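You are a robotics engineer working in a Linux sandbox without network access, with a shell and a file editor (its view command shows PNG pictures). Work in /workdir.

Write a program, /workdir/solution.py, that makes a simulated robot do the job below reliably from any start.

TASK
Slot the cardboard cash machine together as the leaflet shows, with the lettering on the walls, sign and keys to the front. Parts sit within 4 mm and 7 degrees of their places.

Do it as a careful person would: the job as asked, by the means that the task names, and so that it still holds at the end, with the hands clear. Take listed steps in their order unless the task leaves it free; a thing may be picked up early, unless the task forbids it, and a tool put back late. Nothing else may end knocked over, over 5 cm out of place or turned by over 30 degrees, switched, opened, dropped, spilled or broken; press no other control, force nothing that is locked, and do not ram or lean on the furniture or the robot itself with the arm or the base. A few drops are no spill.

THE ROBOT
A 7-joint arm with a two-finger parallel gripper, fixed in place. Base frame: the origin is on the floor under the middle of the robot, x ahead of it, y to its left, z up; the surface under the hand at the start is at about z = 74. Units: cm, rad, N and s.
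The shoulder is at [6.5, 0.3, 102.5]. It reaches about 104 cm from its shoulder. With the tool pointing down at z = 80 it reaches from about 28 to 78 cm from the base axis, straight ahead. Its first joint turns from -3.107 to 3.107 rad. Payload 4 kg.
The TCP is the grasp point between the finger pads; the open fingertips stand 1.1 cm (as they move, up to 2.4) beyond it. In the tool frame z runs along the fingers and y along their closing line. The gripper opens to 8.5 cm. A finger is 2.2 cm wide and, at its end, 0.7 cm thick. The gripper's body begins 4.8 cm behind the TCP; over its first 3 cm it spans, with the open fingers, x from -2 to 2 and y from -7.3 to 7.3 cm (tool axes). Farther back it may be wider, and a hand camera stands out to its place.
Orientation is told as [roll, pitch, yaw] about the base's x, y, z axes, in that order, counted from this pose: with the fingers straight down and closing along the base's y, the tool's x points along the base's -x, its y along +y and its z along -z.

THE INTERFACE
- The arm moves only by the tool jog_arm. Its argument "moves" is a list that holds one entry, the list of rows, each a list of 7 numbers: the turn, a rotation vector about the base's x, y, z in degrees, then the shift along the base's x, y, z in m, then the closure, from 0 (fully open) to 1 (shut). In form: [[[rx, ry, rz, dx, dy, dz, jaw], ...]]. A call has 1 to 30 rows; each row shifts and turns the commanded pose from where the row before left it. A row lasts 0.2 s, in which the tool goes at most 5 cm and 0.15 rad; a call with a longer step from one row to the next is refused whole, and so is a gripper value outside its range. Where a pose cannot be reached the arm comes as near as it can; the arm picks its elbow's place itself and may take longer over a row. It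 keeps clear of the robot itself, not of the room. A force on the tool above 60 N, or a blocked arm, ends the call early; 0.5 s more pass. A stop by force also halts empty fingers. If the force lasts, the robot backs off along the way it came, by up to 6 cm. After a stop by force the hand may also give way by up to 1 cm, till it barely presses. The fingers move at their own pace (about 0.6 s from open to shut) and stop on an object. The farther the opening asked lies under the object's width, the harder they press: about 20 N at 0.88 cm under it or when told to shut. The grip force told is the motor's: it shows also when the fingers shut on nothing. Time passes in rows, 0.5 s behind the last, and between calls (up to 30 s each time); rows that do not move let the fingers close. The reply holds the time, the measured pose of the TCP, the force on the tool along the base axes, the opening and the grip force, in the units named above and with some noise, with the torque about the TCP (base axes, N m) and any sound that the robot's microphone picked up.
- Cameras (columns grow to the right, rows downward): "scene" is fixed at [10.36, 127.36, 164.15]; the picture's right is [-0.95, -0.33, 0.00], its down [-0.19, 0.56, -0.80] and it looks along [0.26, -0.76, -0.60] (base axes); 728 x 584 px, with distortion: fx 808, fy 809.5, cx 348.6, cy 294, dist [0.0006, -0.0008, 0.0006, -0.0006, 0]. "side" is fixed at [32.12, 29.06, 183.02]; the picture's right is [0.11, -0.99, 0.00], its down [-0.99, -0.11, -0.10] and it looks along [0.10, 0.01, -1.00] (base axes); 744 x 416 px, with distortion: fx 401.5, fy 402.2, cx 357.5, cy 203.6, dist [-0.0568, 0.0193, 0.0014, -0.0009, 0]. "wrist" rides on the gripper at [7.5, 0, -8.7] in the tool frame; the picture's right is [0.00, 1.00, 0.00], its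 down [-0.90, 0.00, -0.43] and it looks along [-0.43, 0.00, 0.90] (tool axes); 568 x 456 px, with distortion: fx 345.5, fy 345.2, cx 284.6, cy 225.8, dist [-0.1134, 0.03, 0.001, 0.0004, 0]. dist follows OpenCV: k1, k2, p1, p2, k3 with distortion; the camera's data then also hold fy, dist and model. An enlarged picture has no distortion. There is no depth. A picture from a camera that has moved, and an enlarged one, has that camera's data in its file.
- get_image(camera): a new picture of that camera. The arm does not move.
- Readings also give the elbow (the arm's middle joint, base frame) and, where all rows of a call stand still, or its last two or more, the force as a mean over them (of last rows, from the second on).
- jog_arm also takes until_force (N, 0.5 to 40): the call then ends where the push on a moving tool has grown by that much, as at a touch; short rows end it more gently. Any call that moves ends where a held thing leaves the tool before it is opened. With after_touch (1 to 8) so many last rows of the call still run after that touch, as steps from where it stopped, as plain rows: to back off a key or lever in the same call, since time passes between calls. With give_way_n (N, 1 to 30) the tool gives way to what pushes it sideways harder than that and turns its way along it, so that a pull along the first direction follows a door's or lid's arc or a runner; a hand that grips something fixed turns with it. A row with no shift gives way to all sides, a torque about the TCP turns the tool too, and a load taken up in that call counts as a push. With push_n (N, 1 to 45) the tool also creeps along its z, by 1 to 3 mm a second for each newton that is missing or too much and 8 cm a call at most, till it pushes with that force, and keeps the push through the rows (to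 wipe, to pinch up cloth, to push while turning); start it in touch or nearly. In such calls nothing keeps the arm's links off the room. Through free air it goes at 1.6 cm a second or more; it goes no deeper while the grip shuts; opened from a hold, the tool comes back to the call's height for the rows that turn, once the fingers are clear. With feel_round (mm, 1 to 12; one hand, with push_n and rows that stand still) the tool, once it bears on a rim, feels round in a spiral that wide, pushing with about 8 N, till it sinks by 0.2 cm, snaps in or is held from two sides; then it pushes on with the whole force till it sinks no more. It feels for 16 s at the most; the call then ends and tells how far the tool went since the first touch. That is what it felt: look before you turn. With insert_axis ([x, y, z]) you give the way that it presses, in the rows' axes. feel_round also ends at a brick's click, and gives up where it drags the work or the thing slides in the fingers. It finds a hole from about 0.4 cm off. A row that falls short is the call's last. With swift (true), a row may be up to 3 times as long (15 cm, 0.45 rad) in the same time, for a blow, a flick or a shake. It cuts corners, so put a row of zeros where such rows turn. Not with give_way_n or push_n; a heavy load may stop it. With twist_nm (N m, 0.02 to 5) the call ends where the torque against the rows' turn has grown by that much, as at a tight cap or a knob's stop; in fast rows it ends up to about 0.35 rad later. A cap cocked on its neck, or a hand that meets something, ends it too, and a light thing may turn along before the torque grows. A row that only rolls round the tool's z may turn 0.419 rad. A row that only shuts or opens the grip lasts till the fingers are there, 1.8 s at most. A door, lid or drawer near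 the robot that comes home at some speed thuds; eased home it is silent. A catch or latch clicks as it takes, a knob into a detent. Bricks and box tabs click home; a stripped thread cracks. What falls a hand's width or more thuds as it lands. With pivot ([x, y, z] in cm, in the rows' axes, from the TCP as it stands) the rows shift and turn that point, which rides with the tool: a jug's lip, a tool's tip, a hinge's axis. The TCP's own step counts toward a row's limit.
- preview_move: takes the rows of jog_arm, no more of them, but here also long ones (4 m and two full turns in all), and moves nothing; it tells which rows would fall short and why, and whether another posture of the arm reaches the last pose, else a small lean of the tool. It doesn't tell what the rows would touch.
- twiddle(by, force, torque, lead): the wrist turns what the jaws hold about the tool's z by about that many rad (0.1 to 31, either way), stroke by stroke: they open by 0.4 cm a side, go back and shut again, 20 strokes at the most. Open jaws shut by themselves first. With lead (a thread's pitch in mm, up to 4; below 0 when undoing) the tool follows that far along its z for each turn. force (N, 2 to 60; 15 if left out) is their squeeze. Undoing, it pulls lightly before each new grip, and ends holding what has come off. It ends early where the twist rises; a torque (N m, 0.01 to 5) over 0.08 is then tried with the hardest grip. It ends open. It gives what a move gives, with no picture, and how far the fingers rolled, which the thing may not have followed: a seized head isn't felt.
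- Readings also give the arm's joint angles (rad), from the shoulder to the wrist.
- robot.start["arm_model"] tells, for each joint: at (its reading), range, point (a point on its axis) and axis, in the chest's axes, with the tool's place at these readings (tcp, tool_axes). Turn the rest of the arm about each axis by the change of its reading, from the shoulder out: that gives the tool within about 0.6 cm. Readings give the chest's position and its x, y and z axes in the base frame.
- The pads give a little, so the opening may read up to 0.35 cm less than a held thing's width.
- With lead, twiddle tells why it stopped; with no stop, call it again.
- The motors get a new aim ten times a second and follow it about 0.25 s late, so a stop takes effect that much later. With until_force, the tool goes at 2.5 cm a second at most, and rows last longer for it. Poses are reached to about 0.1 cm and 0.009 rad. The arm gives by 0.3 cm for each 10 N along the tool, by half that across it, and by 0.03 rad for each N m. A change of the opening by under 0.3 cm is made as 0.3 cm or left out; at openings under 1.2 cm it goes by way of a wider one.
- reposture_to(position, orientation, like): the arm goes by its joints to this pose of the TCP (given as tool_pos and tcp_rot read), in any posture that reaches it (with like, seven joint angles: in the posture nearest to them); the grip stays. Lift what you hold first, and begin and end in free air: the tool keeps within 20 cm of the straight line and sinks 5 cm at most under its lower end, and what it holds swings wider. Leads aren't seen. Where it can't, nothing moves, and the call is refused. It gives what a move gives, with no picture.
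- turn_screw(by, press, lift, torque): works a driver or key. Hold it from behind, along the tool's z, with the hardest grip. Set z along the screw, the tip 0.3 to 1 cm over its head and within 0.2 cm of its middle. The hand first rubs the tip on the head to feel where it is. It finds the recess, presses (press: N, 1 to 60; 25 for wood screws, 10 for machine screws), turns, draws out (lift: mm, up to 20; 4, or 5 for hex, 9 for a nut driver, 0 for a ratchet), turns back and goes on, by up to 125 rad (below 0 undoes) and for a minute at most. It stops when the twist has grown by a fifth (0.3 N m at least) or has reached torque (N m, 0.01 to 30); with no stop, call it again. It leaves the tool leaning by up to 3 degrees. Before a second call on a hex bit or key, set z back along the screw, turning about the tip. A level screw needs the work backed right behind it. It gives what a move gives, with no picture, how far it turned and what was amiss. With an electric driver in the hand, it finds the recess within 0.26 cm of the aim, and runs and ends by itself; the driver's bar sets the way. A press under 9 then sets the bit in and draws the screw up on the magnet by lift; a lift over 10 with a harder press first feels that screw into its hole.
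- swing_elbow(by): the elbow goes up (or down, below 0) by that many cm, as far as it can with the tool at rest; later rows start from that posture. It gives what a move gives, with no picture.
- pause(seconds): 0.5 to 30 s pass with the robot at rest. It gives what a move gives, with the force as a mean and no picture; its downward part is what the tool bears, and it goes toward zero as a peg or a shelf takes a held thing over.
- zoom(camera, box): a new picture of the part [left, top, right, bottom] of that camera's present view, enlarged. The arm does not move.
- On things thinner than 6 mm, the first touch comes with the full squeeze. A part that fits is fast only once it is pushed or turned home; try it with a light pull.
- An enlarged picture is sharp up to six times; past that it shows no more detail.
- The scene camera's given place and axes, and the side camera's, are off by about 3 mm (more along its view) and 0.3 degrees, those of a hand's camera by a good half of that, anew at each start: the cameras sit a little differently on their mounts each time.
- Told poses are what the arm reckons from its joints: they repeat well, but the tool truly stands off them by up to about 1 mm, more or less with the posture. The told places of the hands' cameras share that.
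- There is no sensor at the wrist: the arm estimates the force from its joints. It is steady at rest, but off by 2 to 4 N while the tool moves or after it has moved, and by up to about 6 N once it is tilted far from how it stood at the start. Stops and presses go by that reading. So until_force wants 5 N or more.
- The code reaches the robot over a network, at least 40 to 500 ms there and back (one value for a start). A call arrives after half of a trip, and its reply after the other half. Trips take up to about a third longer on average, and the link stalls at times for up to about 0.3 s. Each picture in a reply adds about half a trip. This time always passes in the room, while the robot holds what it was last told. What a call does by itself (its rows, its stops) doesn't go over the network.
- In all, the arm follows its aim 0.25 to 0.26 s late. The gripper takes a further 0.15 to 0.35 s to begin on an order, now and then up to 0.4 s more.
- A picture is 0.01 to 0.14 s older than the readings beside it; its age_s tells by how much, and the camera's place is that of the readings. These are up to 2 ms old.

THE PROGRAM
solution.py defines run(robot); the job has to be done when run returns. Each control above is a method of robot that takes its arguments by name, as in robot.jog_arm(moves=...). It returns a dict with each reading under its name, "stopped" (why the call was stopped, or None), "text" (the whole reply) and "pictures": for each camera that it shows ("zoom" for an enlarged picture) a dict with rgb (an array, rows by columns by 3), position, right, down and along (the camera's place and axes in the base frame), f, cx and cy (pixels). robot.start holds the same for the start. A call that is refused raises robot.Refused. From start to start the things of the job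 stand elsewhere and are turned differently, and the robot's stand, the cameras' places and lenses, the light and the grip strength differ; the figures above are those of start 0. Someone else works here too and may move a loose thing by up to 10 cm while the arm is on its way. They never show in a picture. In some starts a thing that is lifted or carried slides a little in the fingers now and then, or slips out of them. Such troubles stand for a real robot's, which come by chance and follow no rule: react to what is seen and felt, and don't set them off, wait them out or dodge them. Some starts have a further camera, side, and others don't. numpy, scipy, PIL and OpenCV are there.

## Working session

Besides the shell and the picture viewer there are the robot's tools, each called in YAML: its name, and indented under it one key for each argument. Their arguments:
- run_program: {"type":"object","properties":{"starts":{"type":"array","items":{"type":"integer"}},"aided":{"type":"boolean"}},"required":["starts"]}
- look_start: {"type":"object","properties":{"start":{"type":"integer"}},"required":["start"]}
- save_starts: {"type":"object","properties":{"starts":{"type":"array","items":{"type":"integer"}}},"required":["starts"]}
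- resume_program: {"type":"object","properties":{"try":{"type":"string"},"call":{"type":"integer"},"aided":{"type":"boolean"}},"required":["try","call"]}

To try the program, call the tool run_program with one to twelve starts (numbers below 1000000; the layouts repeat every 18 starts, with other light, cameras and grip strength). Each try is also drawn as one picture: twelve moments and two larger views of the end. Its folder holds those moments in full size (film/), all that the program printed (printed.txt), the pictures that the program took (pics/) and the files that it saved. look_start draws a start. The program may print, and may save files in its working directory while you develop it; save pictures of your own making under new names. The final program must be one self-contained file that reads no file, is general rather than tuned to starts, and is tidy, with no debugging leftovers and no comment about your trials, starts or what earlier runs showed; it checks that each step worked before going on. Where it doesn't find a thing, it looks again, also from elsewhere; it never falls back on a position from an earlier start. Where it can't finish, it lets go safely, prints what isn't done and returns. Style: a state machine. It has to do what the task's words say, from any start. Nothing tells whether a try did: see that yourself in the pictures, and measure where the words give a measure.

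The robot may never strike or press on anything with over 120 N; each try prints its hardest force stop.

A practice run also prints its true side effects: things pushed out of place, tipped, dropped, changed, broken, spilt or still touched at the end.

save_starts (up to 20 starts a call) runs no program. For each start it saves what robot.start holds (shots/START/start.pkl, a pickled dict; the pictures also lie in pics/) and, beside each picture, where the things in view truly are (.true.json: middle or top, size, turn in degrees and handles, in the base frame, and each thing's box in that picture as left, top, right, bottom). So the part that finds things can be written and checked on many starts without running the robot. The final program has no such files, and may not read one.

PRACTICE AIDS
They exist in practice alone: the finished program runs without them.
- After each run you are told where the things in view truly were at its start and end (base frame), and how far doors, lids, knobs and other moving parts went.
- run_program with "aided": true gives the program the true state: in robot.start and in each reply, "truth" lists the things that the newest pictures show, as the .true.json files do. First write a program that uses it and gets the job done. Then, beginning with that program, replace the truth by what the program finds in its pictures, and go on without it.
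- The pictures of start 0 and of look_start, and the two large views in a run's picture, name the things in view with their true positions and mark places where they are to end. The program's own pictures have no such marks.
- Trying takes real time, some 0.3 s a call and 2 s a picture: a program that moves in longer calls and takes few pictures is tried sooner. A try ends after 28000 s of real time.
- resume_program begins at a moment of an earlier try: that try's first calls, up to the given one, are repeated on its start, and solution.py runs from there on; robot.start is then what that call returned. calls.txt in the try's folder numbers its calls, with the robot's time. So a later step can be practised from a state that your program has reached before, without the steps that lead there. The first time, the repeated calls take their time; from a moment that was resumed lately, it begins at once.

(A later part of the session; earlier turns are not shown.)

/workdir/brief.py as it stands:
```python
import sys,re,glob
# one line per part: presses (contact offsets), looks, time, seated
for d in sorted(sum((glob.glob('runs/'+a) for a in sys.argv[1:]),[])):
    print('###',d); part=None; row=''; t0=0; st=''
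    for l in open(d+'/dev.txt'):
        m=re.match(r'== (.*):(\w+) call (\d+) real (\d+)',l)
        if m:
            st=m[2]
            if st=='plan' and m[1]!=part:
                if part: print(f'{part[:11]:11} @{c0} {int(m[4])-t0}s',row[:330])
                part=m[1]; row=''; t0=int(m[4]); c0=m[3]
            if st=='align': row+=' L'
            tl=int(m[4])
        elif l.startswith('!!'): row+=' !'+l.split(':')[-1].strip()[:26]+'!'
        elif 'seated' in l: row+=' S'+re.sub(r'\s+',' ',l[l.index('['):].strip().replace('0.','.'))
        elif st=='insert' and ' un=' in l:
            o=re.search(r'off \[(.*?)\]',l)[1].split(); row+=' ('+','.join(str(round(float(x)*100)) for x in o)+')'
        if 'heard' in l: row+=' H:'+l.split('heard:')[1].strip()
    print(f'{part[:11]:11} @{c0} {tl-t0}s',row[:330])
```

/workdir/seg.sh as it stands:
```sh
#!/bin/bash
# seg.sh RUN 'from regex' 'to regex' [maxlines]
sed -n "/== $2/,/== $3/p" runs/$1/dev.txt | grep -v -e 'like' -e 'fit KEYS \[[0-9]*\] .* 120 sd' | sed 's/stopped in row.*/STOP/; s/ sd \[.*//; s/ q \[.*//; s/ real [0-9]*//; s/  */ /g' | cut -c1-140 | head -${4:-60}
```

```bash
cd /workdir && cat src/d_arm.py src/e_plan.py src/e_qgrasp.py src/z_run.py
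```

```text
# ----------------------------------------------------------------------------
# The arm
# ----------------------------------------------------------------------------

DOWN = np.diag([-1.0, 1.0, -1.0])
UPPER_ARM, FOREARM, WRIST = 42.08, 31.43, 30.95
FIRM = 15.0


class Setback(Exception):
    """A step did not work as planned."""


@lru_cache(None)
def limb(length):
    return Shape(Prism('z', -5, length + 5, circle(0, 0, 12, 8)))


class Chain:
    """The arm's kinematics, from the model that the robot tells."""

    def __init__(self, start):
        model = start['arm_model']
        chest = pose(start['chest position'], np.array(start['chest axes']).T)
        self.at, self.range = np.array(model['at']), np.array(model['range'])
        self.points = apply(chest, model['point'])
        self.axes = unit(np.array(model['axis']) @ chest[:3, :3].T)
        self.tool = chest @ pose(model['tcp'], Rotation.from_matrix(np.array(model['tool_axes']).T).as_matrix())
        self.shoulder = np.r_[self.points[0, :2], self.points[1, 2]]

    def stretch(self, tools):
        """For tool poses and a raised elbow: the wrist's distance from the shoulder, its bend and its roll."""
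        y, z = tools[..., :3, 1], tools[..., :3, 2]
        out = tools[..., :3, 3] - WRIST * z - self.shoulder
        distance = norm(out, axis=-1, keepdims=True)
        up = unit(Z - unit(out) * unit(out)[..., 2:])
        along = (FOREARM ** 2 - UPPER_ARM ** 2 + distance ** 2) / (2 * distance)
        forearm = unit(along * unit(out) - np.sqrt((FOREARM ** 2 - along ** 2).clip(0)) * up)
        hinge = np.cross(up, out)
        hinge = unit(hinge - (forearm + z) * (hinge * z).sum(-1, keepdims=True)
                     / (1 + (forearm * z).sum(-1, keepdims=True)))
        roll = np.arctan2((np.cross(hinge, y) * z).sum(-1), -(hinge * y).sum(-1))
        swivel = np.cross(forearm, z)
        roll_alone = np.arctan2((np.cross(swivel, y) * z).sum(-1), -(swivel * y).sum(-1))
        bend = np.arccos((forearm * z).sum(-1).clip(-1, 1))
        return distance[..., 0], bend, np.where(bend > 0.5, roll_alone, roll)

    def within_reach(self, T, nearest, farthest):
        """The pose, shifted level toward the shoulder or away from it as far as the reach demands."""
        out = T[:3, 3] - WRIST * T[:3, 2] - self.shoulder
        level = np.sqrt(max(np.clip(norm(out), nearest, farthest) ** 2 - out[2] ** 2, 0))
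        return shifted(T, np.r_[unit(out[:2]) * level - out[:2], 0])

    def forward(self, joints):
        """The tool's pose, and a point on each joint's axis with its direction."""
        T, points, axes = np.eye(4), [], []
        for p, a, R in zip(self.points, self.axes,
                           Rotation.from_rotvec(self.axes * (joints - self.at)[:, None]).as_matrix()):
            points.append(apply(T, p))
            axes.append(T[:3, :3] @ a)
            T = T @ pose(p - R @ p, R)
        return T @ self.tool, np.array(points), np.array(axes)

    def limbs(self, joints):
        """The arm's links as bodies, from the stand to the wrist."""
        points = self.forward(joints)[1]
        ends = [self.shoulder - 40 * Z, self.shoulder, points[3], points[5]]
        return [(limb(round(norm(b - a))), pose(a, Rotation.align_vectors([b - a], [Z])[0].as_matrix()))
                for a, b in zip(ends, ends[1:])]

    def solve(self, goal, joints):
        """Joint angles near the given ones that reach the goal, or None."""
        for _ in range(80):
            T, points, axes = self.forward(joints)
            error = np.r_[(goal - T)[:3, 3] / 30, Rotation.from_matrix(goal[:3, :3] @ T[:3, :3].T).as_rotvec()]
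            if norm(error) < 0.001:
                return joints
            J = np.vstack([np.cross(axes, T[:3, 3] - points).T / 30, axes.T])
            change = J.T @ np.linalg.solve(J @ J.T + 1e-4 * np.eye(6), error)
            joints = np.clip(joints + change * min(1, 0.3 / np.abs(change).max()), *self.range.T)
        return None

    def upright(self, goal):
        """A posture for the goal with the elbow up and the joints clear of their stops."""
        heading = np.arctan2(*(goal[:2, 3] - self.shoulder[:2])[::-1])
        found = [self.solve(goal, np.array([heading + e / 2, 0.6, e, 1.2, -e / 2, 1.2, last]))
                 for e in (0, 0.5, -0.5) for last in (-2, 0, 2)]
        return min((q for q in found if q is not None), default=None, key=lambda q: abs(q[2]) + 0.2 * abs(q[4])
                   - 4 * min(0.3, np.minimum(q - self.range[:, 0], self.range[:, 1] - q).min()))


class Arm:
    """Moves the tool through poses, and keeps the latest readings."""

    def __init__(self, robot):
        self.robot, self.chain, self.jaw = robot, Chain(robot.start), 0.0
        self.stiffnesses = []
        self.note(robot.start)

    def note(self, reply):
        self.tool = pose(reply['tool_pos'], Rotation.from_euler('xyz', reply['tcp_rot']).as_matrix() @ DOWN)
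        self.reading, self.joints = self.tool, np.array(reply['joint angles'])
        self.width, self.squeeze = reply['gripper_width'], reply['grip_force']

    def rows(self, poses, stride, radians):
        rows, last = [], self.tool
        for T in poses:
            shift = (T - last)[:3, 3]
            rotation = Rotation.from_matrix(T[:3, :3] @ last[:3, :3].T).as_rotvec()
            n = max(1, int(np.ceil(max(norm(shift) / stride, norm(rotation) / radians))))
            rows += [np.r_[np.degrees(rotation) / n, shift / 100 / n, self.jaw].tolist()] * n
            last = T
        return rows

    def reaches(self, way, then=()):
        """Whether the arm can follow the way, and then go through further poses."""
        rows = self.rows([*thinned(np.array(way), 30 - len(then)), *then], 100, 3.2)
        return 'fall short' not in self.robot.preview_move(moves=[rows])['text']

    def move(self, *poses, stride=4.6, **options):
        """Go through the poses. Tells whether nothing stopped the arm."""
        rows = self.rows(poses, stride, 0.145)
        for i in range(0, len(rows), 30):
            reply = self.robot.jog_arm(moves=[rows[i:i + 30]], **options)
            self.note(reply)
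            if reply['stopped'] or 'out of reach' in reply['text']:
                return False
        return True

    def set_jaw(self, width):
        """The opening for the moves to come; at 0 the fingers shut on what is between them."""
        self.jaw = float(np.clip(1 - width / 8.55, 0, 1)) if width < OPEN else 0.0

    def grip(self, width):
        self.set_jaw(width)
        self.move(self.tool)

    def pinch(self, width):
        """Close on a thing with a force that card can bear. Tells whether the fingers hold it.

        The force grows with how far the opening lies under the width; each grip shows how fast.
        """
        under = FIRM / np.median(self.stiffnesses or [60])
        for _ in range(3):
            self.grip(width - 0.045 - under)
            if self.squeeze < 1.5 or not max(0.12, width - 0.4) < self.width < width + 0.25:
                return False
            if self.jaw < 1:
                self.stiffnesses.append(np.clip(self.squeeze / under, 17, 80))
            if self.squeeze > 0.6 * FIRM:
                break
            under = min(under * FIRM / self.squeeze, under + 0.5)
            self.grip(width + 0.4)
        return self.squeeze > 3

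    def reposture(self, goal):
        joints = self.chain.upright(goal)
        if joints is None:
            raise Setback('no posture reaches the goal')
        angles = Rotation.from_matrix(goal[:3, :3] @ DOWN).as_euler('xyz')
        self.note(self.robot.reposture_to(position=goal[:3, 3].tolist(), orientation=angles.tolist(),
                                          like=joints.tolist()))


class Eyes:
    """Takes pictures, and keeps what is known of the cameras' true poses."""

    def __init__(self, robot, arm):
        self.robot, self.arm = robot, arm
        self.lenses = {name: View(robot.start['pictures'][name]) for name in ('wrist', 'scene')}
        self.mounts = {name: np.eye(4) for name in self.lenses}
        self.on_hand, self.discords = inv(arm.tool) @ self.lenses['wrist'].told, []

    def camera(self, name, tool):
        return (tool @ self.on_hand if name == 'wrist' else self.lenses[name].told) @ self.mounts[name]

    def pixels(self, name, points, tool):
        return self.lenses[name].project(points, self.camera(name, tool))

    def discord(self, position):
        """How far the hand camera's told places steadily lie from where the arm's readings put them."""
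        tool = self.arm.reading
        self.discords.append(np.c_[tool[:3, :3], np.eye(3), position - (tool @ self.on_hand)[:3, 3]])
        rows = np.vstack(self.discords)
        return rows[-3:, :6] @ np.linalg.lstsq(rows[:, :6], rows[:, 6], rcond=0.02)[0]

    def look(self, name, points=None):
        """A view of a camera: whole, or enlarged round the points."""
        if points is None:
            picture = self.robot.get_image(camera=name)['pictures'][name]
        else:
            size = self.lenses[name].size
            pixels = self.pixels(name, points, self.arm.tool).clip(0, size)
            low, high = pixels.min(0), pixels.max(0)
            half = size * np.clip(((high - low + 8) / size).max(), 1 / 6, 0.98) / 2
            middle = np.clip((low + high) / 2, half, size - half)
            box = np.rint(np.r_[middle - half, middle + half]).astype(int).tolist()
            picture = self.robot.zoom(camera=name, box=box)['pictures']['zoom']
        if name == 'wrist':
            picture = {**picture, 'position': picture['position'] - self.discord(np.array(picture['position']))}
        view = View(picture, self.mounts[name])
        if name == 'wrist':
            self.arm.tool = view.told @ inv(self.on_hand)
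        view.hand = [(hand(round(self.arm.width, 1), name != 'wrist'), self.arm.tool)]
        if name != 'wrist':
            view.hand += self.arm.chain.limbs(self.arm.joints)
        return view


# ----------------------------------------------------------------------------
# Ways through the air
# ----------------------------------------------------------------------------

NEAREST, FARTHEST = 25.5, 73.0
SURFACE = 74.0
CRUISE = SURFACE + 8.5


def swing_and_twist(T):
    """The tool's lean from straight down, as a rotation vector, and its turn about the vertical."""
    lean = unit(np.cross(-Z, T[:3, 2])) * np.arccos(np.clip(-T[2, 2], -1, 1))
    R = Rotation.from_rotvec(-lean).as_matrix() @ T[:3, :3] @ DOWN
    return lean, np.arctan2(R[1, 0], R[0, 0])


class Pilot:
    """Brings the hand, with what it holds, to a pose: up, across and down."""

    def __init__(self, arm):
        self.arm, self.chain = arm, arm.chain

    def legs(self, start, goal, height, turns):
        (lean0, twist0), (lean1, twist1) = swing_and_twist(start), swing_and_twist(goal)
        twist = (twist1 - twist0 + np.pi) % (2 * np.pi) - np.pi + 2 * np.pi * turns
        a, b = (shifted(T, (0, 0, max(0, height - T[2, 3]))) for T in (start, goal))
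        n = int(np.ceil(max(norm((b - a)[:3, 3]) / 4.2, np.hypot(twist, norm(lean1 - lean0)) / 0.135, 1)))
        far = np.clip(self.chain.stretch(np.array([start, goal]))[0] + (0.5, 0), 71.5, FARTHEST + 0.2)
        near = np.clip(self.chain.stretch(np.array([start, goal]))[0], 0, 29)

        def limited(T, share):
            return self.chain.within_reach(T, *(np.interp(share, (0, 1), v) for v in (near, far)))

        def vertical(A, B, share):
            count = int(np.ceil(abs(B[2, 3] - A[2, 3]) / 4.2))
            return [limited(between(A, B, (i + 1) / count), share) for i in range(count)]

        across = []
        for s in np.arange(1, n + 1) / n:
            lean = Rotation.from_rotvec(lean0 + s * (lean1 - lean0)).as_matrix()
            across.append(limited(pose((a + s * (b - a))[:3, 3],
                                       lean @ turn(Z, np.degrees(twist0 + s * twist)) @ DOWN), s))
        return vertical(start, a, 0), across, vertical(b, goal, 1)

    def plan(self, start, goal, turns, movers, obstacles):
        """The lowest way that is clear. movers: shapes with their poses in the tool's frame."""
        def gaps(T):
            return np.array([obstacles.gap(shape, T @ at, 1.6) for shape, at in movers])

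        def hanging(T):
            return T[2, 3] - min(apply(T @ at, shape.corners)[:, 2].min() for shape, at in movers)

        first, last = (np.minimum(gaps(T), 0.4) - 0.12 for T in (start, goal))
        lowest = max(start[2, 3], goal[2, 3])
        if norm((goal - start)[:2, 3]) > 4:
            lowest = max(lowest, CRUISE + max(hanging(start), hanging(goal)))
        for height in lowest + np.arange(0, 32, 2.0):
            up, across, down = self.legs(start, goal, height, turns)
            legs = (([start, *up][-1:] + across, 1.5), (up, first), (down, last))
            if all((gaps(T) > need).all() for leg, need in legs for T in leg):
                return [*up, *up[-1:], *across, *across[-1:], *down][:-1] + [goal]
        return None

    def ways(self, goal):
        """Whole turns to add to the shortest twist, the likeliest first."""
        start = self.arm.tool
        twist = (swing_and_twist(goal)[1] - swing_and_twist(start)[1] + np.pi) % (2 * np.pi) - np.pi
        wrists = [T[:3, 3] - WRIST * T[:3, 2] - self.chain.shoulder for T in (start, goal)]
        heading = np.diff(np.unwrap([np.arctan2(w[1], w[0]) for w in wrists]))[0]
        roll = self.arm.joints[6] + self.arm.joints[4] * np.cos(self.arm.joints[5]) + twist - heading
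        return sorted((0, -1, 1), key=lambda turns: abs(roll + 2 * np.pi * turns) + 0.1 * abs(turns))[:2]

    def fly(self, goal, obstacles, movers, then=()):
        """Go to the goal in a posture from which the poses in `then` can be reached."""
        for turns in self.ways(goal):
            way = self.plan(self.arm.tool, goal, turns, movers, obstacles)
            if way and self.arm.reaches(way, then):
                return self.arm.move(*way)
        return self.fly_by_joints(goal, obstacles, movers, then)

    def fly_by_joints(self, goal, obstacles, movers, then):
        """Change the posture high above everything, then come down."""
        height = obstacles.high[1:, 2].max() + 10 + max(norm(s.high - s.low) for s, _ in movers[1:] or [(PADS, 0)])
        high = [self.chain.within_reach(shifted(T, (0, 0, max(0, height - T[2, 3]))), 32, 62)
                for T in (self.arm.tool, goal)]
        way = self.plan(self.arm.tool, high[0], 0, movers, obstacles)
        if way is None or not self.arm.move(*way):
            return False
        self.arm.reposture(high[1])
        way = self.plan(self.arm.tool, goal, 0, movers, obstacles)
        if way is None or not self.arm.reaches(way, then):
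            raise Setback('no clear way for the arm')
        return self.arm.move(*way)

    def vantage(self, target, distance, heading, camera):
        """A tool pose from which the hand's camera has the target above the fingers in its picture."""
        R = turn(Z, heading) @ DOWN
        T = pose(-R @ (distance * unit((-0.25, 0, 1)) + camera[:3, 3]), R)
        axis = np.cross(Z, self.chain.shoulder - target)
        leaning = np.array([pose(target, turn(axis, lean)) @ T for lean in sorted(range(-24, 49, 4), key=abs)])
        reach, bend, _ = self.chain.stretch(leaning)
        return leaning[np.argmax((reach > 30) & (reach < 71) & (bend < 1.9))]


# ----------------------------------------------------------------------------
# Choosing how to hold a part
# ----------------------------------------------------------------------------

STEEPEST = 66
HOVER = 1.2


@lru_cache(None)
def holds(part):
    """Tool poses in the part's frame that pinch it, with their widths and how poorly each one holds."""
    tools, widths, costs = [], [], []
    weight = part.shape.skin[0][:, 0].mean(0)
    for prism, at in part.pinches:
        width = prism.hi - prism.lo
        uv = grid(prism.low + 0.04, prism.high, 0.12, 0)[:, :2]
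        uv = uv[prism.encloses(uv)]
        middle = (prism.axes @ apply(inv(at), weight))[:2]
        for angle in np.radians(np.arange(0, 360, 7.5)):
            ahead, aside = np.array([np.cos(angle), np.sin(angle)]), np.array([-np.sin(angle), np.cos(angle)])
            s, t = uv @ ahead, uv @ aside
            z = np.r_[ahead, 0] @ prism.axes
            for offset in (t.min() + t.max()) / 2 + np.arange(-12, 13) * np.clip(np.ptp(t) / 8, 0.4, 0.9):
                strip = np.abs(t - offset) < 1.05
                for depth in (0.6, 0.8, 1.05, 1.4, 1.8, 2.3, 2.8) if strip.any() else ():
                    reach = s[strip].min() + depth
                    patch = uv[strip & (s < reach - 0.1)]
                    if len(patch) < 14 or reach > s[strip].max() + 0.6:
                        continue
                    centre = patch.mean(0)
                    cost = 0.5 / norm(patch.std(0)) + 0.1 * norm(centre - middle) + 0.12 * width \
                        + 0.8 * abs(centre @ aside - offset) + 0.3 * max(0, reach - centre @ ahead - 1.3)
                    tcp = np.r_[ahead * (reach - tip(width)) + aside * offset, 0] @ prism.axes
                    for y in (prism.axes[2], -prism.axes[2]):
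                        toward_camera = (prism.axes @ np.cross(y, z))[:2] @ aside
                        end_unseen = width < 1 and ((t[s < reach + 1] - offset) * toward_camera).max() > 7.7
                        tools.append(at @ pose(tcp, np.c_[np.cross(y, z), y, z]))
                        widths.append(width)
                        costs.append(cost + 0.35 * end_unseen)
    return np.array(tools), np.array(widths), np.array(costs)


class Grasp:
    """tool: the tool's pose in the part's frame. taken, goal: the part's poses when gripped and when let go.

    way: the part's offsets from the goal as it goes in. opening, release: the openings before and after.
    """

    def __init__(self, tool, width, taken, goal, way, opening, release, cost):
        self.tool, self.width, self.taken, self.goal, self.way = tool, width, taken, goal, way
        self.opening, self.release, self.cost = opening, release, cost


def along(way, height):
    """The offset at a height of a way that leads down."""
    return np.r_[[np.interp(height, way[::-1, 2], way[::-1, i]) for i in (0, 1)], height]


def strain(chain, tools):
    """How awkward each tool pose is for the arm: infinite where it cannot be taken."""
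    lean = np.degrees(np.arccos((-tools[:, 2, 2]).clip(-1, 1)))
    reach, bend, roll = chain.stretch(tools)
    cost = 0.004 * lean + 0.12 * (reach - 69.5).clip(0) + 0.08 * (30 - reach).clip(0) \
        + 2 * (bend - 1.8).clip(0) + 0.8 * (np.abs(roll) - 2.3).clip(0)
    return np.where((lean < STEEPEST) & (reach > NEAREST) & (reach < FARTHEST) & (bend < 1.98), cost, np.inf)


def room(obstacles, opening, poses):
    """The least gap, up to 0.5 cm, that the hand leaves at any of the poses."""
    shape, least = hand(round(min(opening, OPEN), 1)), 0.5
    for T in poses:
        least = min(least, obstacles.gap(shape, T, 0.5)) if least > 0.1 else least
    return least


def best_opening(obstacles, tool, width, gaps):
    """The most room that the open hand can have on its way in to a pose, and the opening for it."""
    way = [tool @ pose((0, 0, -back)) for back in (0, 1.5, 3.5)]
    most, opening = max((round(room(obstacles, w, way), 2), -w) for w in np.clip(width + 2 * np.array(gaps), 1.3, OPEN))
    return most, -opening


def choose_grasp(chain, part, here, taken, goals, way, bodies, shunned=()):
    """The best grasp that takes the part from here along a way into one of the goals, or None.

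    shunned: the tool's poses on the part in grasps that have failed.
    """
    tools, widths, costs = holds(part)
    for failed in shunned:
        costs = costs + 0.5 * ((tools[:, :3, :3] * failed[:3, :3]).sum((1, 2)) > 2.85)
    tips = np.array([np.c_[np.full_like(widths, x), s * (widths / 2 + y), tip(widths) - z, np.ones_like(widths)]
                     for x, y, z in ((0.75, 0.2, 0), (-0.75, 0.2, 0), (1.1, 0.6, 0.4), (-1.1, 0.6, 0.4))
                     for s in (-1, 1)])
    tips = np.einsum('nij,knj->nki', tools[:, :3], tips)
    others, at_pick, at_taken, *at_goals = (Obstacles([*bodies, *[(part.shape, T)] * (T is not None)])
                                            for T in (None, here, taken, *goals))

    def priced(T, obstacles, lift, costs):
        costs = costs + (strain(chain, T @ tools) + strain(chain, shifted(T @ tools, lift))) / 2
        usable = np.flatnonzero(np.isfinite(costs))
        if len(usable):
            costs[usable[obstacles.gaps(apply(T, tips[usable]), 0.2).min(1) < 0.12]] = np.inf
        return costs

    @lru_cache(None)
    def picking(i):
        if room(at_taken, widths[i] + 0.3, [taken @ tools[i]]) < 0.12:
            return 0, OPEN
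        return best_opening(at_pick, taken @ tools[i], widths[i], (0.3, 0.5, 0.75, 1.1))

    def placing(g, i):
        tool = goals[g] @ tools[i]
        held = room(others, widths[i], [shifted(tool, along(way, z)) for z in np.arange(0, way[0, 2] + 1, 2.0)])
        if held < 0.12:
            return 0, OPEN
        most, opening = best_opening(at_goals[g], tool, widths[i], (0.3, 0.55))
        return min(most, held), opening

    def hidden(g, i):
        hover = shifted(goals[g], way[0] + HOVER * Z)
        points, eye = apply(hover, thinned(part.shape.edges[:, 0], 30)), apply(hover @ tools[i], EYE)
        return np.any([shape.blocks(T, points, eye) for shape, T in bodies], 0).mean()

    costs = priced(taken, at_taken, 2.5 * Z, costs)
    table = np.array([priced(T, at, way[0] + HOVER * Z, costs + 0.3 * (1 + (T @ tools)[:, 2, 2]))
                      for T, at in zip(goals, at_goals)])
    best = None
    for flat in np.argsort(table, axis=None)[:min(np.isfinite(table).sum(), 1500)]:
        g, i = np.unravel_index(flat, table.shape)
        if best and table[g, i] > best.cost - 0.05:
            break
        first, opening = picking(i)
        last, release = placing(g, i) if first >= 0.12 else (0, OPEN)
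        cost = table[g, i] + 1.5 * sum(max(0, min(0.45, (OPEN - widths[i]) / 2) - r) for r in (first, last))
        cost += 2 * hidden(g, i) if last >= 0.12 else np.inf
        if cost < (best.cost if best else np.inf):
            best = Grasp(tools[i], widths[i], taken, goals[g], way, opening, release, cost)
    return best


def tipped(chain, part, here):
    """The pose of a standing panel when it leans a little toward the robot, as its rails allow."""
    normal = part.shape.prisms[0].axes[2]
    toward = normal * np.sign(normal @ apply(inv(here), chain.shoulder))
    foot = pose((0, 0, part.shape.low[2] + 0.4))
    return here @ foot @ pose(R=turn(np.cross(Z, toward), 2.5)) @ inv(foot)


def run(robot):
    job = Job(robot)
    job.run(job.survey)
    left = [part.name for part in PARTS if part not in job.bench.fitted]
    print('Not fitted: ' + ', '.join(left) if left else 'The cash machine is together.')
```

```bash
cd /workdir && ls runs | tail -14 && python brief.py '017*' | cut -c1-170 | grep -v ' ok$' | head -120; cat hooks.py | head -80
```

```text
015_start14
015_start8
016_start1
016_start14
016_start20
016_start22
017_start23
017_start24
017_start25
017_start27
017_start28
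017_start29
017_start31
017_start34
### runs/017_start23
battery     @28 54s  L (6,2,-9) S[ .08 -.00 -.12 .73 .66 -.60]
motor       @47 97s  L (10,0,21) (15,-1,15) !it does not sit in its pla! L (5,6,14) S[ .04 .06 .21 .52 -4.51 .09]
receipt rol @87 57s  L (-3,5,31) (1,0,1) S[ .08 -.03 -.01 .10 -.01 1.14]
card sleeve @109 41s  L (-1,3,-1) S[ .10 .06 .01 -.47 -.42 179.99]
right beare @128 41s  L (0,1,7) S[ .05 .03 .01 .40 .09 -.16]
left bearer @147 45s  L (-5,-1,12) S[ .05 -.03 -.01 -.18 -.38 -.30]
back roller @166 40s  L (2,-3,-3) S[ .05 .06 -.02 .41 -.33 .13]
front rolle @185 39s  L (1,7,-4) S[ .03 .15 -.09 .31 .10 .09]
money       @204 45s  L (5,-2,1) S[ .13 -.03 .02 -.08 -.05 -.28]
right side  @223 166s  L (-9,11,114) (-1,-7,81) (4,0,99) L (-1,0,103) (14,4,109) (-21,-2,102) L (-1,-5,88) (20,18,118) (5,-14,101) L (32,-9,115) (-18,10,118) (-19,-9,1) S
left side w @266 53s  L (3,-1,3) S[-.06 -.01 .02 .04 -.12 .21]
front wall  @285 64s  L (-5,-1,155) (4,-1,-2) S[ .11 -.08 -.04 -.23 -.09 .04]
back wall   @306 74s  L (-1,0,947) (2,-3,347) (-6,1,4) S[ .14 -.07 -.01 -.05 .05 .01]
screen      @327 59s  L (-4,-2,349) (5,5,8) S[ .06 .07 .04 .05 .39 -.25]
deck        @347 55s  L (-4,11,101) (6,-4,1) S[ .04 -.04 .06 .06 -.12 .12]
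card        @367 54s  L (3,7,191) (2,-5,13) S[ .14 .07 .00 .43 -.79 .71]
key block   @387 48s  L (1,6,-1) S[ .03 -.04 .02 -.12 .40 .27]
roof        @405 82s  L (6,2,104) (-4,-2,105) (-4,4,104) L (11,-12,93) (-20,-3,1) S[-.07 .01 .02 .02 -.44 -.08]
sign        @432 43s  L (6,7,3) S[ .03 .11 .06 -.18 .67 -.37]
### runs/017_start24
battery     @28 52s  L (5,2,-8) S[ .01 -.01 -.06 .13 -.49 -179.39]
motor       @47 54s  L (14,-1,45) (-10,-3,16) (1,2,2) S[ .03 -.03 .01 -.35 1.21 -.22]
receipt rol @68 91s  !the receipt roll is not wh! L (9,-1,34) (2,2,-4) S[-.03 -.02 -.07 -.47 .62 -.15]
card sleeve @101 58s  L (2,-2,52) (-6,4,-3) S[ -.07 -.01 -.05 -.44 .01 179.98]
right beare @123 43s  L (3,1,-3) S[ .03 -.02 .04 .19 -.33 .02]
left bearer @142 50s  L (8,5,2) S[ .09 -.03 -.02 .04 -.32 -.39]
back roller @161 48s  L (7,7,-4) S[ .05 .07 -.01 .15 .38 .15]
front rolle @182 45s  L (-1,5,1) S[-.03 .04 -.04 .05 -.50 -.08]
money       @203 44s  L (4,-1,5) S[ .02 -.01 .06 -.23 -.47 179.85]
right side  @222 76s  L (6,2,104) (-10,1,105) (0,-5,5) S[-.06 -.09 .13 .05 -.01 .04]
left side w @244 96s  L (-4,1,80) (2,4,84) (8,-8,97) L (3,-4,95) (-5,8,3) S[-.13 .04 .04 -.13 .06 .28]
front wall  @271 63s  L (2,-1,165) (4,2,-4) S[ .03 -.02 .05 -.70 .54 -.36]
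back wall   @292 79s  L (-4,-2,972) (-1,-1,367) (8,4,3) S[ .09 .03 -.12 .03 .18 -.18]
screen      @313 63s  L (1,1,359) (5,12,6) S[ .06 .07 -.01 -.55 .38 -.32]
deck        @333 57s  L (4,7,3) S[ .05 .09 -.03 .00 -.31 .17]
card        @354 54s  L (2,-1,167) (-1,2,3) S[ .06 .17 .03 -.05 -.59 .08]
key block   @374 54s  L (-3,3,-3) S[-.04 .04 -.02 .14 -.17 -.04]
roof        @393 52s  L (5,9,101) (-8,-11,4) S[-.06 -.12 .09 -.00 -.30 .10]
sign        @413 45s  L (-3,-7,-3) S[-.04 -.03 .02 .21 .29 -.06]
### runs/017_start25
battery     @29 58s  L (5,0,1) S[ .04 -.05 -.09 -1.27 1.24 179.53]
motor       @48 55s  L (3,-5,58) (3,7,-2) S[ .03 .02 -.02 .70 .08 -.39]
receipt rol @68 179s  !it has slipped out of the ! !the receipt roll is not wh! !there is no way to take ho! !there is no way to take ho! !there is no way to take ho! !!!
card sleeve @103 68s  L (5,-1,2) S[ .03 -.05 .04 -1.01 .81 179.64]
right beare @124 46s  L (5,3,-5) S[-.02 -.02 .01 .30 .37 -.21]
left bearer @143 54s  L (2,4,-5) S[-.02 -.02 -.08 .04 .35 .04]
back roller @162 49s  L (7,3,-9) S[ .04 .04 -.07 .18 .50 .34]
front rolle @183 48s  L (7,4,0) S[ .02 -.00 -.02 -.30 -.04 .19]
money       @202 50s  L (14,1,-4) S[ .14 -.00 .04 -.55 -.16 .33]
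right side  @221 59s  L (2,3,-2) S[-.00 -.04 .06 -.53 .06 .08]
left side w @240 64s  L (-2,-2,-7) S[-.09 .03 -.01 -.09 .11 .38]
front wall  @260 74s  L (2,-4,146) (-2,0,1) S[-.07 -.10 -.00 -.33 .52 -.25]
back wall   @281 79s  L (2,-5,971) (-3,4,365) (2,-1,13) S[-.00 -.04 .02 -.11 .29 -.00]
screen      @302 66s  L (10,-2,338) (-2,0,2) S[ .02 -.05 -.02 -.07 .59 -.07]
deck        @322 58s  L (10,7,-1) S[ .02 .02 .05 .05 -.00 -.25]
card        @343 75s  L (-4,4,161) (4,5,19) (7,6,18) S[ .02 .07 .05 -1.56 .55 .32]
key block   @364 55s  L (0,0,-3) S[ .03 -.03 .01 -.20 -.08 -.14]
roof        @382 47s  L (1,-5,-7) S[ .02 -.03 .01 -.16 -.45 .31]
sign        @400 45s  L (-2,-2,-6) S[-.04 -.05 -.12 .28 1.21 -.31]
### runs/017_start27
battery     @29 55s  L (-1,5,0) S[ -.02 .06 -.08 .08 .53 179.08]
motor       @49 51s  L (5,2,-1) S[ .09 .02 -.06 -.39 .83 -.14]
receipt rol @68 72s  L (4,0,12) (2,2,-3) S[ .01 -.00 -.10 .19 .02 119.85]
card sleeve @88 65s  L (3,-2,53) (0,-1,1) S[ .08 .02 .01 .47 -.26 .33]
right beare @111 46s  L (-2,-1,3) S[ .09 .00 .03 .30 -.16 -.22]
left bearer @130 54s  L (-4,-9,10) S[ .04 -.03 -.01 -.28 -.17 -.21]
back roller @149 48s  L (-6,3,1) S[ .02 .11 -.03 .45 -.12 .23]
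front rolle @170 46s  L (0,-1,-5) S[ .01 .08 -.03 .37 .36 .32]
money       @191 44s  L (9,1,-2) S[ .05 .03 .07 -.22 -.10 -.21]
right side  @210 66s  L (-2,-3,7) S[ .02 -.08 .10 .15 -.14 .15]
left side w @229 64s  L (3,-3,98) (0,4,12) S[-.04 -.01 .03 -.09 -.17 .25]
front wall  @249 72s  L (-1,-3,175) (2,1,2) S[ .07 -.09 .00 -.23 .57 -.01]
back wall   @270 77s  L (-3,0,942) (2,-2,343) (2,-7,5) S[ .05 -.00 .07 .08 -.06 .18]
screen      @291 71s  L (-7,2,341) (2,0,7) S[ .05 -.01 -.05 .02 .44 .30]
deck        @311 65s  L (0,16,107) (-5,1,6) S[ .02 -.02 .07 -.11 -.14 -.08]
card        @333 60s  L (-4,2,188) (7,1,31) (6,2,31) S[ .13 .07 .02 -.28 -1.40 .41]
key block   @354 50s  L (2,2,-3) S[ .06 -.02 .02 .02 -.84 -.27]
roof        @372 45s  L (5,8,8) S[ .06 .06 .04 -.07 -.44 .02]
sign        @390 48s  L (4,-1,3) S[-.00 .06 -.04 .25 .95 .23]
### runs/017_start28
battery     @28 53s  L (6,2,-10) S[ .04 .09 -.08 -.35 -.82 -179.29]
motor       @47 40s  L (5,3,7) S[ .01 -.02 -.01 .38 .13 -.45]
receipt rol @66 64s  L (4,-4,4) (6,0,-2) S[ .01 .04 -.06 .14 .36 -6.20]
card sleeve @86 50s  L (4,3,2) S[ .06 .01 .04 -.15 .58 -179.94]
right beare @107 43s  L (-2,-6,-7) S[ .00 .01 -.03 .58 .09 -.15]
left bearer @126 50s  L (1,-5,6) S[ .04 -.04 .01 -.11 -.16 .12]
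back roller @145 47s  L (6,1,0) S[ .04 .04 -.10 .19 .65 .05]
front rolle @166 44s  L (6,4,-7) S[ .07 .16 -.08 .22 -.06 .09]
money       @187 48s  L (9,-4,-2) S[ .05 -.03 -.02 -.15 .12 -.20]
right side  @206 106s  L (-6,2,121) (6,-7,102) (6,7,119) L (1,3,111) (-9,-12,-3) S[-.07 -.08 .06 .11 -.13 .03]
left side w @233 93s  L (-2,-5,89) (7,3,95) (-9,1,84) L (4,2,94) (-4,-1,2) S[-.09 .01 .07 -.11 .04 .42]
front wall  @260 66s  L (1,-7,159) (3,-2,-7) S[ .05 .07 .02 -.28 .70 .00]
back wall   @281 189s  L (13,12,1090) (17,24,1080) (-1,-17,1084) (8,0,1068) (0,-7,1066) (0,-7,1070) (0,-1,1064) L (3,-1,1087) (6,2,1087) (10,4,1080) (5,5,1056) (2,-36,467
screen      @316 62s  L (2,-3,350) (1,10,6) S[.01 .06 .05 .38 .50 .47]
deck        @336 58s  L (8,2,7) S[ .03 .12 -.02 .12 -.10 -.15]
card        @357 66s  !it has been shifted! L (-4,-2,189) (6,3,30) (8,7,26) S[ .06 .07 .11 .33 .24 -.15]
key block   @383 45s  L (3,0,-3) S[ .05 .10 -.01 -.01 -.06 -.03]
roof        @401 46s  L (-2,2,-6) S[ .08 .06 .04 -.08 .02 .10]
sign        @419 41s  L (6,-8,-16) S[ .02 .02 -.03 -.01 .26 .21]
### runs/017_start29
battery     @28 49s  L (0,4,-5) S[ .04 -.02 -.05 -1.64 1.14 179.22]
motor       @47 48s  L (0,2,-1) S[ .09 .01 -.02 .71 -.15 -.30]
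receipt rol @67 52s  L (-1,-1,17) (-1,0,-2) S[ .04 .01 -.01 .15 -.16 6.49]
card sleeve @87 61s  L (-4,-2,-2) S[ .03 -.02 .02 .69 .24 -179.85]
right beare @109 39s  L (5,-4,2) S[ .08 -.03 -.02 .14 -.19 -.32]
left bearer @128 44s  L (1,0,4) S[ .05 .00 -.01 -.21 -.12 .34]
back roller @147 45s  L (7,0,-6) S[ .06 .02 -.03 .35 .49 .31]
front rolle @168 41s  L (4,0,-10) S[ .07 .05 -.08 .09 .61 .14]
money       @189 47s  L (4,0,-1) S[ .03 -.03 .01 -.11 -.13 -.17]
right side  @209 59s  L (-4,-1,6) S[-.04 -.11 .06 .06 -.11 .27]
left side w @228 67s  L (3,1,98) (2,4,93) (-5,-5,-1) S[-.04 -.03 .03 -.03 -.07 .30]
front wall  @249 67s  L (2,6,168) (2,6,-6) S[ .04 -.06 .01 -.43 .44 -.27]
back wall   @270 78s  L (4,11,972) (0,-3,370) (4,-3,0) S[ .08 -.11 -.01 -.06 .26 -.18]
screen      @291 74s  L (0,2,356) (6,7,-2) S[-.02 .12 .11 .03 .57 .08]
deck        @311 60s  L (-1,0,3) S[ .07 .03 -.06 .08 -.11 -.06]
card        @332 56s  L (-4,1,164) (5,3,-5) S[ .12 .11 -.01 -1.19 -.18 .23]
key block   @352 43s  L (1,-1,-4) S[ .00 -.13 -.01 -.16 -.57 -.17]
roof        @370 45s  L (5,4,4) S[-.06 -.03 .03 -.05 -.23 .30]
sign        @388 46s  L (7,6,-7) S[ .02 .02 -.02 -.38 -.25 .18]
import pickle,time,io,base64,zlib,traceback,builtins
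np.set_printoptions(precision=2,suppress=True,linewidth=200,floatmode='fixed')
def show(T):
    d=unstep(T); return np.r_[d[:3],np.degrees(d[3:])]
LOG=dict(calls=0,views=[],fits=[],label='',t0=time.time(),states=[],sim=0,brief=[])
_f=open('dev.txt','w',buffering=1)
def log(*a): builtins.print(*a,file=_f)
def print(*a): builtins.print(*a); log('!!',*a)
JOB=[None]
def hook(robot):
    def wrap(name):
        f=getattr(robot,name)
        def g(**k):
            t=time.time(); LOG['calls']+=name!='preview_move' or COUNT_PREVIEW
            try: r=f(**k)
            except robot.Refused as e: log('   REFUSED',name,e); raise
            if 'tool_pos' in r:
                LOG['sim']=r['t']; j=JOB[0]; off=''
                if j is not None and j.held is not None and j.goal is not None:
                    j.arm.note(r); off=f"off {j.bench.kit[:3,:3].T@j.offset()} rot {np.degrees(j.bench.kit[:3,:3].T@Rotation.from_matrix((j.arm.tool@j.held@inv(j.goal))[:3,:3]).as_rotvec())}"
                log(f"   {LOG['calls']} {name[:3]}",len(k['moves'][0]) if 'moves' in k else '',*[f'{x[:2]}={k[x]}' for x in k if x not in('moves','position','orientation','like')],'t',r['t'],off or r['tool_pos'],'F',r['contact_force'],'w',r['gripper_width'],r['grip_force'],*(('q',np.round(r['joint angles'],1).tolist()) if len(k.get('moves',[[0]*9])[0])>8 and 'until_force' not in k else ()),f'{time.time()-t:.0f}s',(r['stopped'] or '')[:48],*[f'{x}:{r[x]}' for x in r if x not in KEYS0 and not x.startswith('stopped')])
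            elif name=='preview_move' and 'fall' in r['text']: log('   preview',len(k['moves'][0]),r['text'][:300])
            return r
        setattr(robot,name,g)
    for n in ('jog_arm','reposture_to','preview_move','zoom','get_image','swing_elbow','pause'): wrap(n)
COUNT_PREVIEW=True
KEYS0={'stopped','text','t','tool_pos','tcp_rot','contact_force','torque','gripper_width','grip_force','joint angles','elbow','chest position','chest axes','pictures',"joints allow a turn about the tool's z of",'mean force','hardest press of base, trunk or arm so far','stops so far'}
_look=Eyes.look
def look(self,name,points=None):
    v=_look(self,name,points); v.call=LOG['calls']
    LOG['views'].append(dict(call=v.call,name=name,T=v.T,tool=self.arm.tool,width=self.arm.width,joints=self.arm.joints,label=LOG['label'])); return v
Eyes.look=look
SHAPES={id(v):k for k,v in list(globals().items()) if isinstance(v,Shape)}
_fit=Fit.__init__
def fit(self,shape,guess,basis,views,*a,**k):
    _fit(self,shape,guess,basis,views,*a,**k)
    if 'seed' not in k: tell(self,shape,guess,basis,views)
_best=Fit.best
def best(*a):
    f=_best(*a); tell(f,*a[:4]); return f
Fit.best=best
def tell(self,shape,guess,basis,views):
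    n=SHAPES.get(id(shape),'group'); calls=[getattr(v,'call',0) for v in views]
    if not LOG.get('quiet'):
        log('     fit',n,calls,show(inv(guess)@self.T),f'{self.support:.2f}/{self.merit:.2f}',self.count,'sd',norm(self.doubt[:3],axis=1))
        LOG['fits'].append(dict(name=n,guess=guess,basis=basis,T=self.T,calls=calls,viewT=[v.T for v in views],label=LOG['label'],support=self.support,matches=[(getattr(m[0],'call',0),m[0].project(apply(self.T,m[1])).astype(np.float32),m[4].astype(np.float32)) for m in self.matches]))
Fit.__init__=fit
def quiet(name,tell=None):
    f=globals()[name]
    def g(*a,**k):
        LOG['quiet']=True; t=time.time()
        try: r=f(*a,**k)
        finally: LOG['quiet']=False
        if tell: log('    ',name,tell(r,*a),f'{time.time()-t:.0f}s')
        return r
    globals()[name]=g
quiet('find_kit'); quiet('search',lambda r,p,t,kit,b:(p.name,None if r is None else show(inv(kit)@r)))
quiet('choose_grasp',lambda g,*a:g and f"c{g.cost:.2f} w{g.width} o{g.opening:.1f} r{g.release:.1f} tcp{g.tool[:3,3]} z{g.tool[:3,2]} cam{g.tool[:3,0]}")
_like=likeness
def likeness(shape,fit,tints):
    r=_like(shape,fit,tints)
    if not LOG.get('quiet'): log(f'     like {r:.2f}')
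    return r
class P(pickle.Pickler):
    def persistent_id(self,o):
        if isinstance(o,Part): return ('part',o.name)
        if o is JOB[0].robot: return ('robot',0)
        if isinstance(o,np.ndarray):
            if o.size>20000: return ('none',0)
            for p in PARTS:
                if o is p.rack: return ('rack',p.name)
        if isinstance(o,type) and globals().get(o.__name__) is o and o.__name__ in('Job','Arm','Eyes','Pilot','Bench','Chain','View','Grasp','Hunt'): return ('class',o.__name__)
def snapshot(j):
    b=io.BytesIO(); P(b,protocol=2).dump(j); return zlib.compress(b.getvalue())
def restore(data,robot):
    PART={p.name:p for p in PARTS}
    class U(pickle.Unpickler):
        def persistent_load(self,i): return {'part':lambda:PART[i[1]],'robot':lambda:robot,'none':lambda:None,'rack':lambda:PART[i[1]].rack,'class':lambda:globals()[i[1]]}[i[0]]()
    return U(io.BytesIO(zlib.decompress(data))).load()
class Halt(BaseException): pass
```

```bash
cd /workdir && ./seg.sh 017_start25 'receipt roll:plan' 'card sleeve:plan' 90 | cut -c1-220; grep -i -A3 'roll' runs/017_start25/printed.txt | head; ls runs/017_start25
```

```text
== receipt roll:plan call 68
 choose_grasp c2.42 w2.4 o4.6 r3.5 tcp[-1.78 0.00 0.99] z[ 0.87 0.00 -0.50] cam[0.50 0.00 0.87] 3s
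== receipt roll:approach call 68
 70 jog 10 t 118.3 [38.93, 7.69, 80.35] F [-0.9, 1.1, 2.1] w 4.6 0.1
 fit ROLL [71] [ 0.09 0.00 -0.11 -0.45 -0.09 1.98] 1.00/0.80 126
 fit ROLL [71] [ 0.00 -0.00 -0.00 -0.01 0.01 -0.45] 1.00/0.80 125
 fit SLEEVE [72] [ 0.08 0.05 0.06 -0.03 0.17 1.11] 0.99/0.61 120
 fit MONEY [72] [ 0.01 0.01 -0.02 1.51 -0.80 -0.04] 1.00/0.70 120
== receipt roll:grip call 72
 73 jog 1 t 120.9 [38.73, 7.68, 80.14] F [-0.9, 1.8, 1.0] w 4.6 0.0 2s 
 74 jog 8 un=7 t 123.3 [36.91, 8.13, 77.23] F [-1.5, 0.9, 0.6] w 4.6 0.2 3s 
 75 jog 2 un=7 t 124.6 [36.82, 8.15, 76.84] F [-0.6, 0.5, 2.1] w 4.6 0.2 2s 
 76 jog 1 t 126.2 [36.77, 8.13, 76.85] F [-1.2, -0.7, 2.9] w 2.33 17.8 2s 
 77 jog 2 t 128.2 off [-30.58 -13.63 0.24] rot [53.89 78.91 55.11] F [-1.7, 0.4, -1.3] w 2.92 2.2 3s STOP
== receipt roll:carry call 77
 79 jog 19 t 133.2 off [-0.12 -0.03 5.22] rot [ 0.07 0.03 -0.04] F [2.0, -1.8, 0.5] w 2.16 0.0
!! receipt roll: it has slipped out of the fingers
== receipt roll:recover call 79
 80 jog 4 t 135.0 [62.04, 26.52, 86.34] F [1.8, -4.1, -0.5] w 2.76 0.0 3s 
== receipt roll:choose call 80
== receipt roll:scan call 80
 82 jog 17 t 139.6 [63.72, 28.29, 101.27] F [-1.8, -0.2, 0.7] w 8.52 0.0
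 86 jog 7 t 143.2 [65.12, 15.03, 101.21] F [0.0, -1.2, 0.4] w 8.52 0.1 2s 
 fit ROLL [83, 84, 87, 88] [ 0.13 0.89 -0.12 0.14 0.06 0.17] 0.38/0.22 369
 fit ROLL [83, 84, 87, 88] [ 0.09 0.01 -0.05 0.05 0.05 0.05] 0.38/0.22 361
 fit ROLL [83, 84, 87, 88] [-0.36 -0.54 -0.01 0.09 -0.03 -0.79] 0.17/0.08 530
 fit ROLL [83, 84, 87, 88] [ 0.00 -0.01 -0.00 0.10 -0.00 -0.14] 0.16/0.08 531
 search ('receipt roll', array([-23.43, 47.41, -1.53, 111.10, 48.06, -94.42])) 2s
== receipt roll:plan call 88
 choose_grasp c2.53 w2.4 o4.6 r3.5 tcp[-1.78 0.00 1.34] z[ 0.79 0.00 -0.61] cam[-0.61 0.00 -0.79] 1s
== receipt roll:approach call 88
 90 jog 21 t 154.8 [33.36, 62.93, 79.44] F [1.1, 0.1, 1.7] w 4.63 0.0
 fit ROLL [91] [-0.04 -0.32 0.46 0.50 -0.22 -0.03] 0.02/0.01 83
 fit ROLL [91] [-0.00 -0.05 0.04 0.13 -0.09 -0.00] 0.05/0.03 78
 fit SLEEVE [92] [ 0.09 0.05 0.05 -0.17 0.16 0.94] 0.97/0.63 120
 fit MONEY [92] [ 0.01 0.01 -0.02 1.23 -0.71 -0.11] 0.99/0.71 120
!! receipt roll: the receipt roll is not where it was
== receipt roll:recover call 92
 93 jog 4 t 158.0 [31.35, 60.71, 82.1] F [1.5, 0.3, 0.6] w 5.24 0.0 2s 
== receipt roll:choose call 93
== receipt roll:scan call 93
 95 jog 15 t 162.3 [36.23, 58.06, 98.19] F [-0.7, 0.0, 0.4] w 8.52 0.0
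 99 jog 5 t 165.4 [34.48, 67.6, 97.44] F [-0.3, 0.0, 2.2] w 8.52 0.0 1s 
 fit ROLL [96, 97, 100, 101] [ 0.05 -0.24 -0.38 2.42 1.61 -0.40] 0.08/0.04 228
 fit ROLL [96, 97, 100, 101] [-0.01 0.01 -0.00 0.15 0.21 -0.03] 0.09/0.04 244
 search ('receipt roll', array([ 9.84, 28.87, -1.08, -87.82, -101.59, 43.61])) 4s
== receipt roll:plan call 101
 choose_grasp None 0s
 choose_grasp c1.06 w2.4 o3.9 r3.5 tcp[-0.01 0.00 1.39] z[ 0.00 -0.00 -1.00] cam[ 0.94 -0.34 0.00] 1s
 choose_grasp None 0s
 choose_grasp c1.06 w2.4 o3.9 r3.5 tcp[-0.01 0.00 1.39] z[ 0.00 -0.00 -1.00] cam[ 0.94 -0.34 0.00] 1s
 choose_grasp None 0s
 choose_grasp c1.06 w2.4 o3.9 r3.5 tcp[-0.01 0.00 1.39] z[ 0.00 -0.00 -1.00] cam[ 0.94 -0.34 0.00] 1s
 choose_grasp None 0s
 choose_grasp c1.06 w2.4 o3.9 r3.5 tcp[-0.01 0.00 1.39] z[ 0.00 -0.00 -1.00] cam[ 0.94 -0.34 0.00] 1s
 choose_grasp None 0s
 choose_grasp c1.06 w2.4 o3.9 r3.5 tcp[-0.01 0.00 1.39] z[ 0.00 -0.00 -1.00] cam[-0.94 0.34 -0.00] 1s
 choose_grasp None 0s
 choose_grasp c1.06 w2.4 o3.9 r3.5 tcp[-0.01 0.00 1.39] z[ 0.00 -0.00 -1.00] cam[-0.94 0.34 -0.00] 1s
 choose_grasp None 0s
 choose_grasp c1.06 w2.4 o3.9 r3.5 tcp[-0.01 0.00 1.39] z[ 0.00 -0.00 -1.00] cam[-0.94 0.34 -0.00] 1s
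 choose_grasp None 0s
 choose_grasp c1.06 w2.4 o3.9 r3.5 tcp[-0.01 0.00 1.39] z[ 0.00 -0.00 -1.00] cam[-0.94 0.34 -0.00] 1s
 choose_grasp None 0s
 choose_grasp c2.56 w2.4 o4.6 r3.5 tcp[-0.31 -1.75 0.99] z[ 0.15 0.85 -0.50] cam[0.09 0.49 0.87] 1s
 choose_grasp None 0s
 choose_grasp c2.57 w2.4 o4.6 r3.5 tcp[ 0.31 -1.75 -1.07] z[-0.15 0.85 0.50] cam[-0.09 0.49 -0.87] 1s
 choose_grasp None 0s
 choose_grasp c2.57 w2.4 o4.6 r3.5 tcp[ 0.31 -1.75 -1.07] z[-0.15 0.85 0.50] cam[-0.09 0.49 -0.87] 1s
 choose_grasp None 0s
 choose_grasp c2.56 w2.4 o4.6 r3.5 tcp[-0.31 -1.75 0.99] z[ 0.15 0.85 -0.50] cam[0.09 0.49 0.87] 1s
 choose_grasp None 0s
 choose_grasp c2.56 w2.4 o4.6 r3.5 tcp[-0.31 -1.75 0.99] z[ 0.15 0.85 -0.50] cam[0.09 0.49 0.87] 1s
 choose_grasp None 0s
 choose_grasp c2.56 w2.4 o4.6 r3.5 tcp[-0.31 -1.75 0.99] z[ 0.15 0.85 -0.50] cam[0.09 0.49 0.87] 1s
 choose_grasp None 0s
 choose_grasp c2.56 w2.4 o4.6 r3.5 tcp[-0.31 -1.75 0.99] z[ 0.15 0.85 -0.50] cam[0.09 0.49 0.87] 1s
 choose_grasp None 0s
 choose_grasp c2.56 w2.4 o4.6 r3.5 tcp[-0.31 -1.75 0.99] z[ 0.15 0.85 -0.50] cam[0.09 0.49 0.87] 1s
 choose_grasp None 0s
!! receipt roll: there is no way to take hold of it
== receipt roll:recover call 101
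 102 jog 4 t 191.0 [34.03, 66.59, 101.34] F [-1.3, -0.9, 0.1] w 8.52 0.1 18s 
== receipt roll:choose call 102
== receipt roll:plan call 102
 choose_grasp None 0s
 choose_grasp c1.06 w2.4 o3.9 r3.5 tcp[-0.01 0.00 1.39] z[ 0.00 -0.00 -1.00] cam[ 0.94 -0.34 0.00] 1s
 choose_grasp None 0s
 choose_grasp c1.06 w2.4 o3.9 r3.5 tcp[-0.01 0.00 1.39] z[ 0.00 -0.00 -1.00] cam[ 0.94 -0.34 0.00] 1s
 choose_grasp None 0s
receipt roll: it has slipped out of the fingers
receipt roll: the receipt roll is not where it was
receipt roll: there is no way to take hold of it
receipt roll: there is no way to take hold of it
receipt roll: there is no way to take hold of it
fitted 19 sim 762.4 real 1297
calls.txt
dev.txt
film
film.png
log.pkl
pics
printed.txt
solution.py
```

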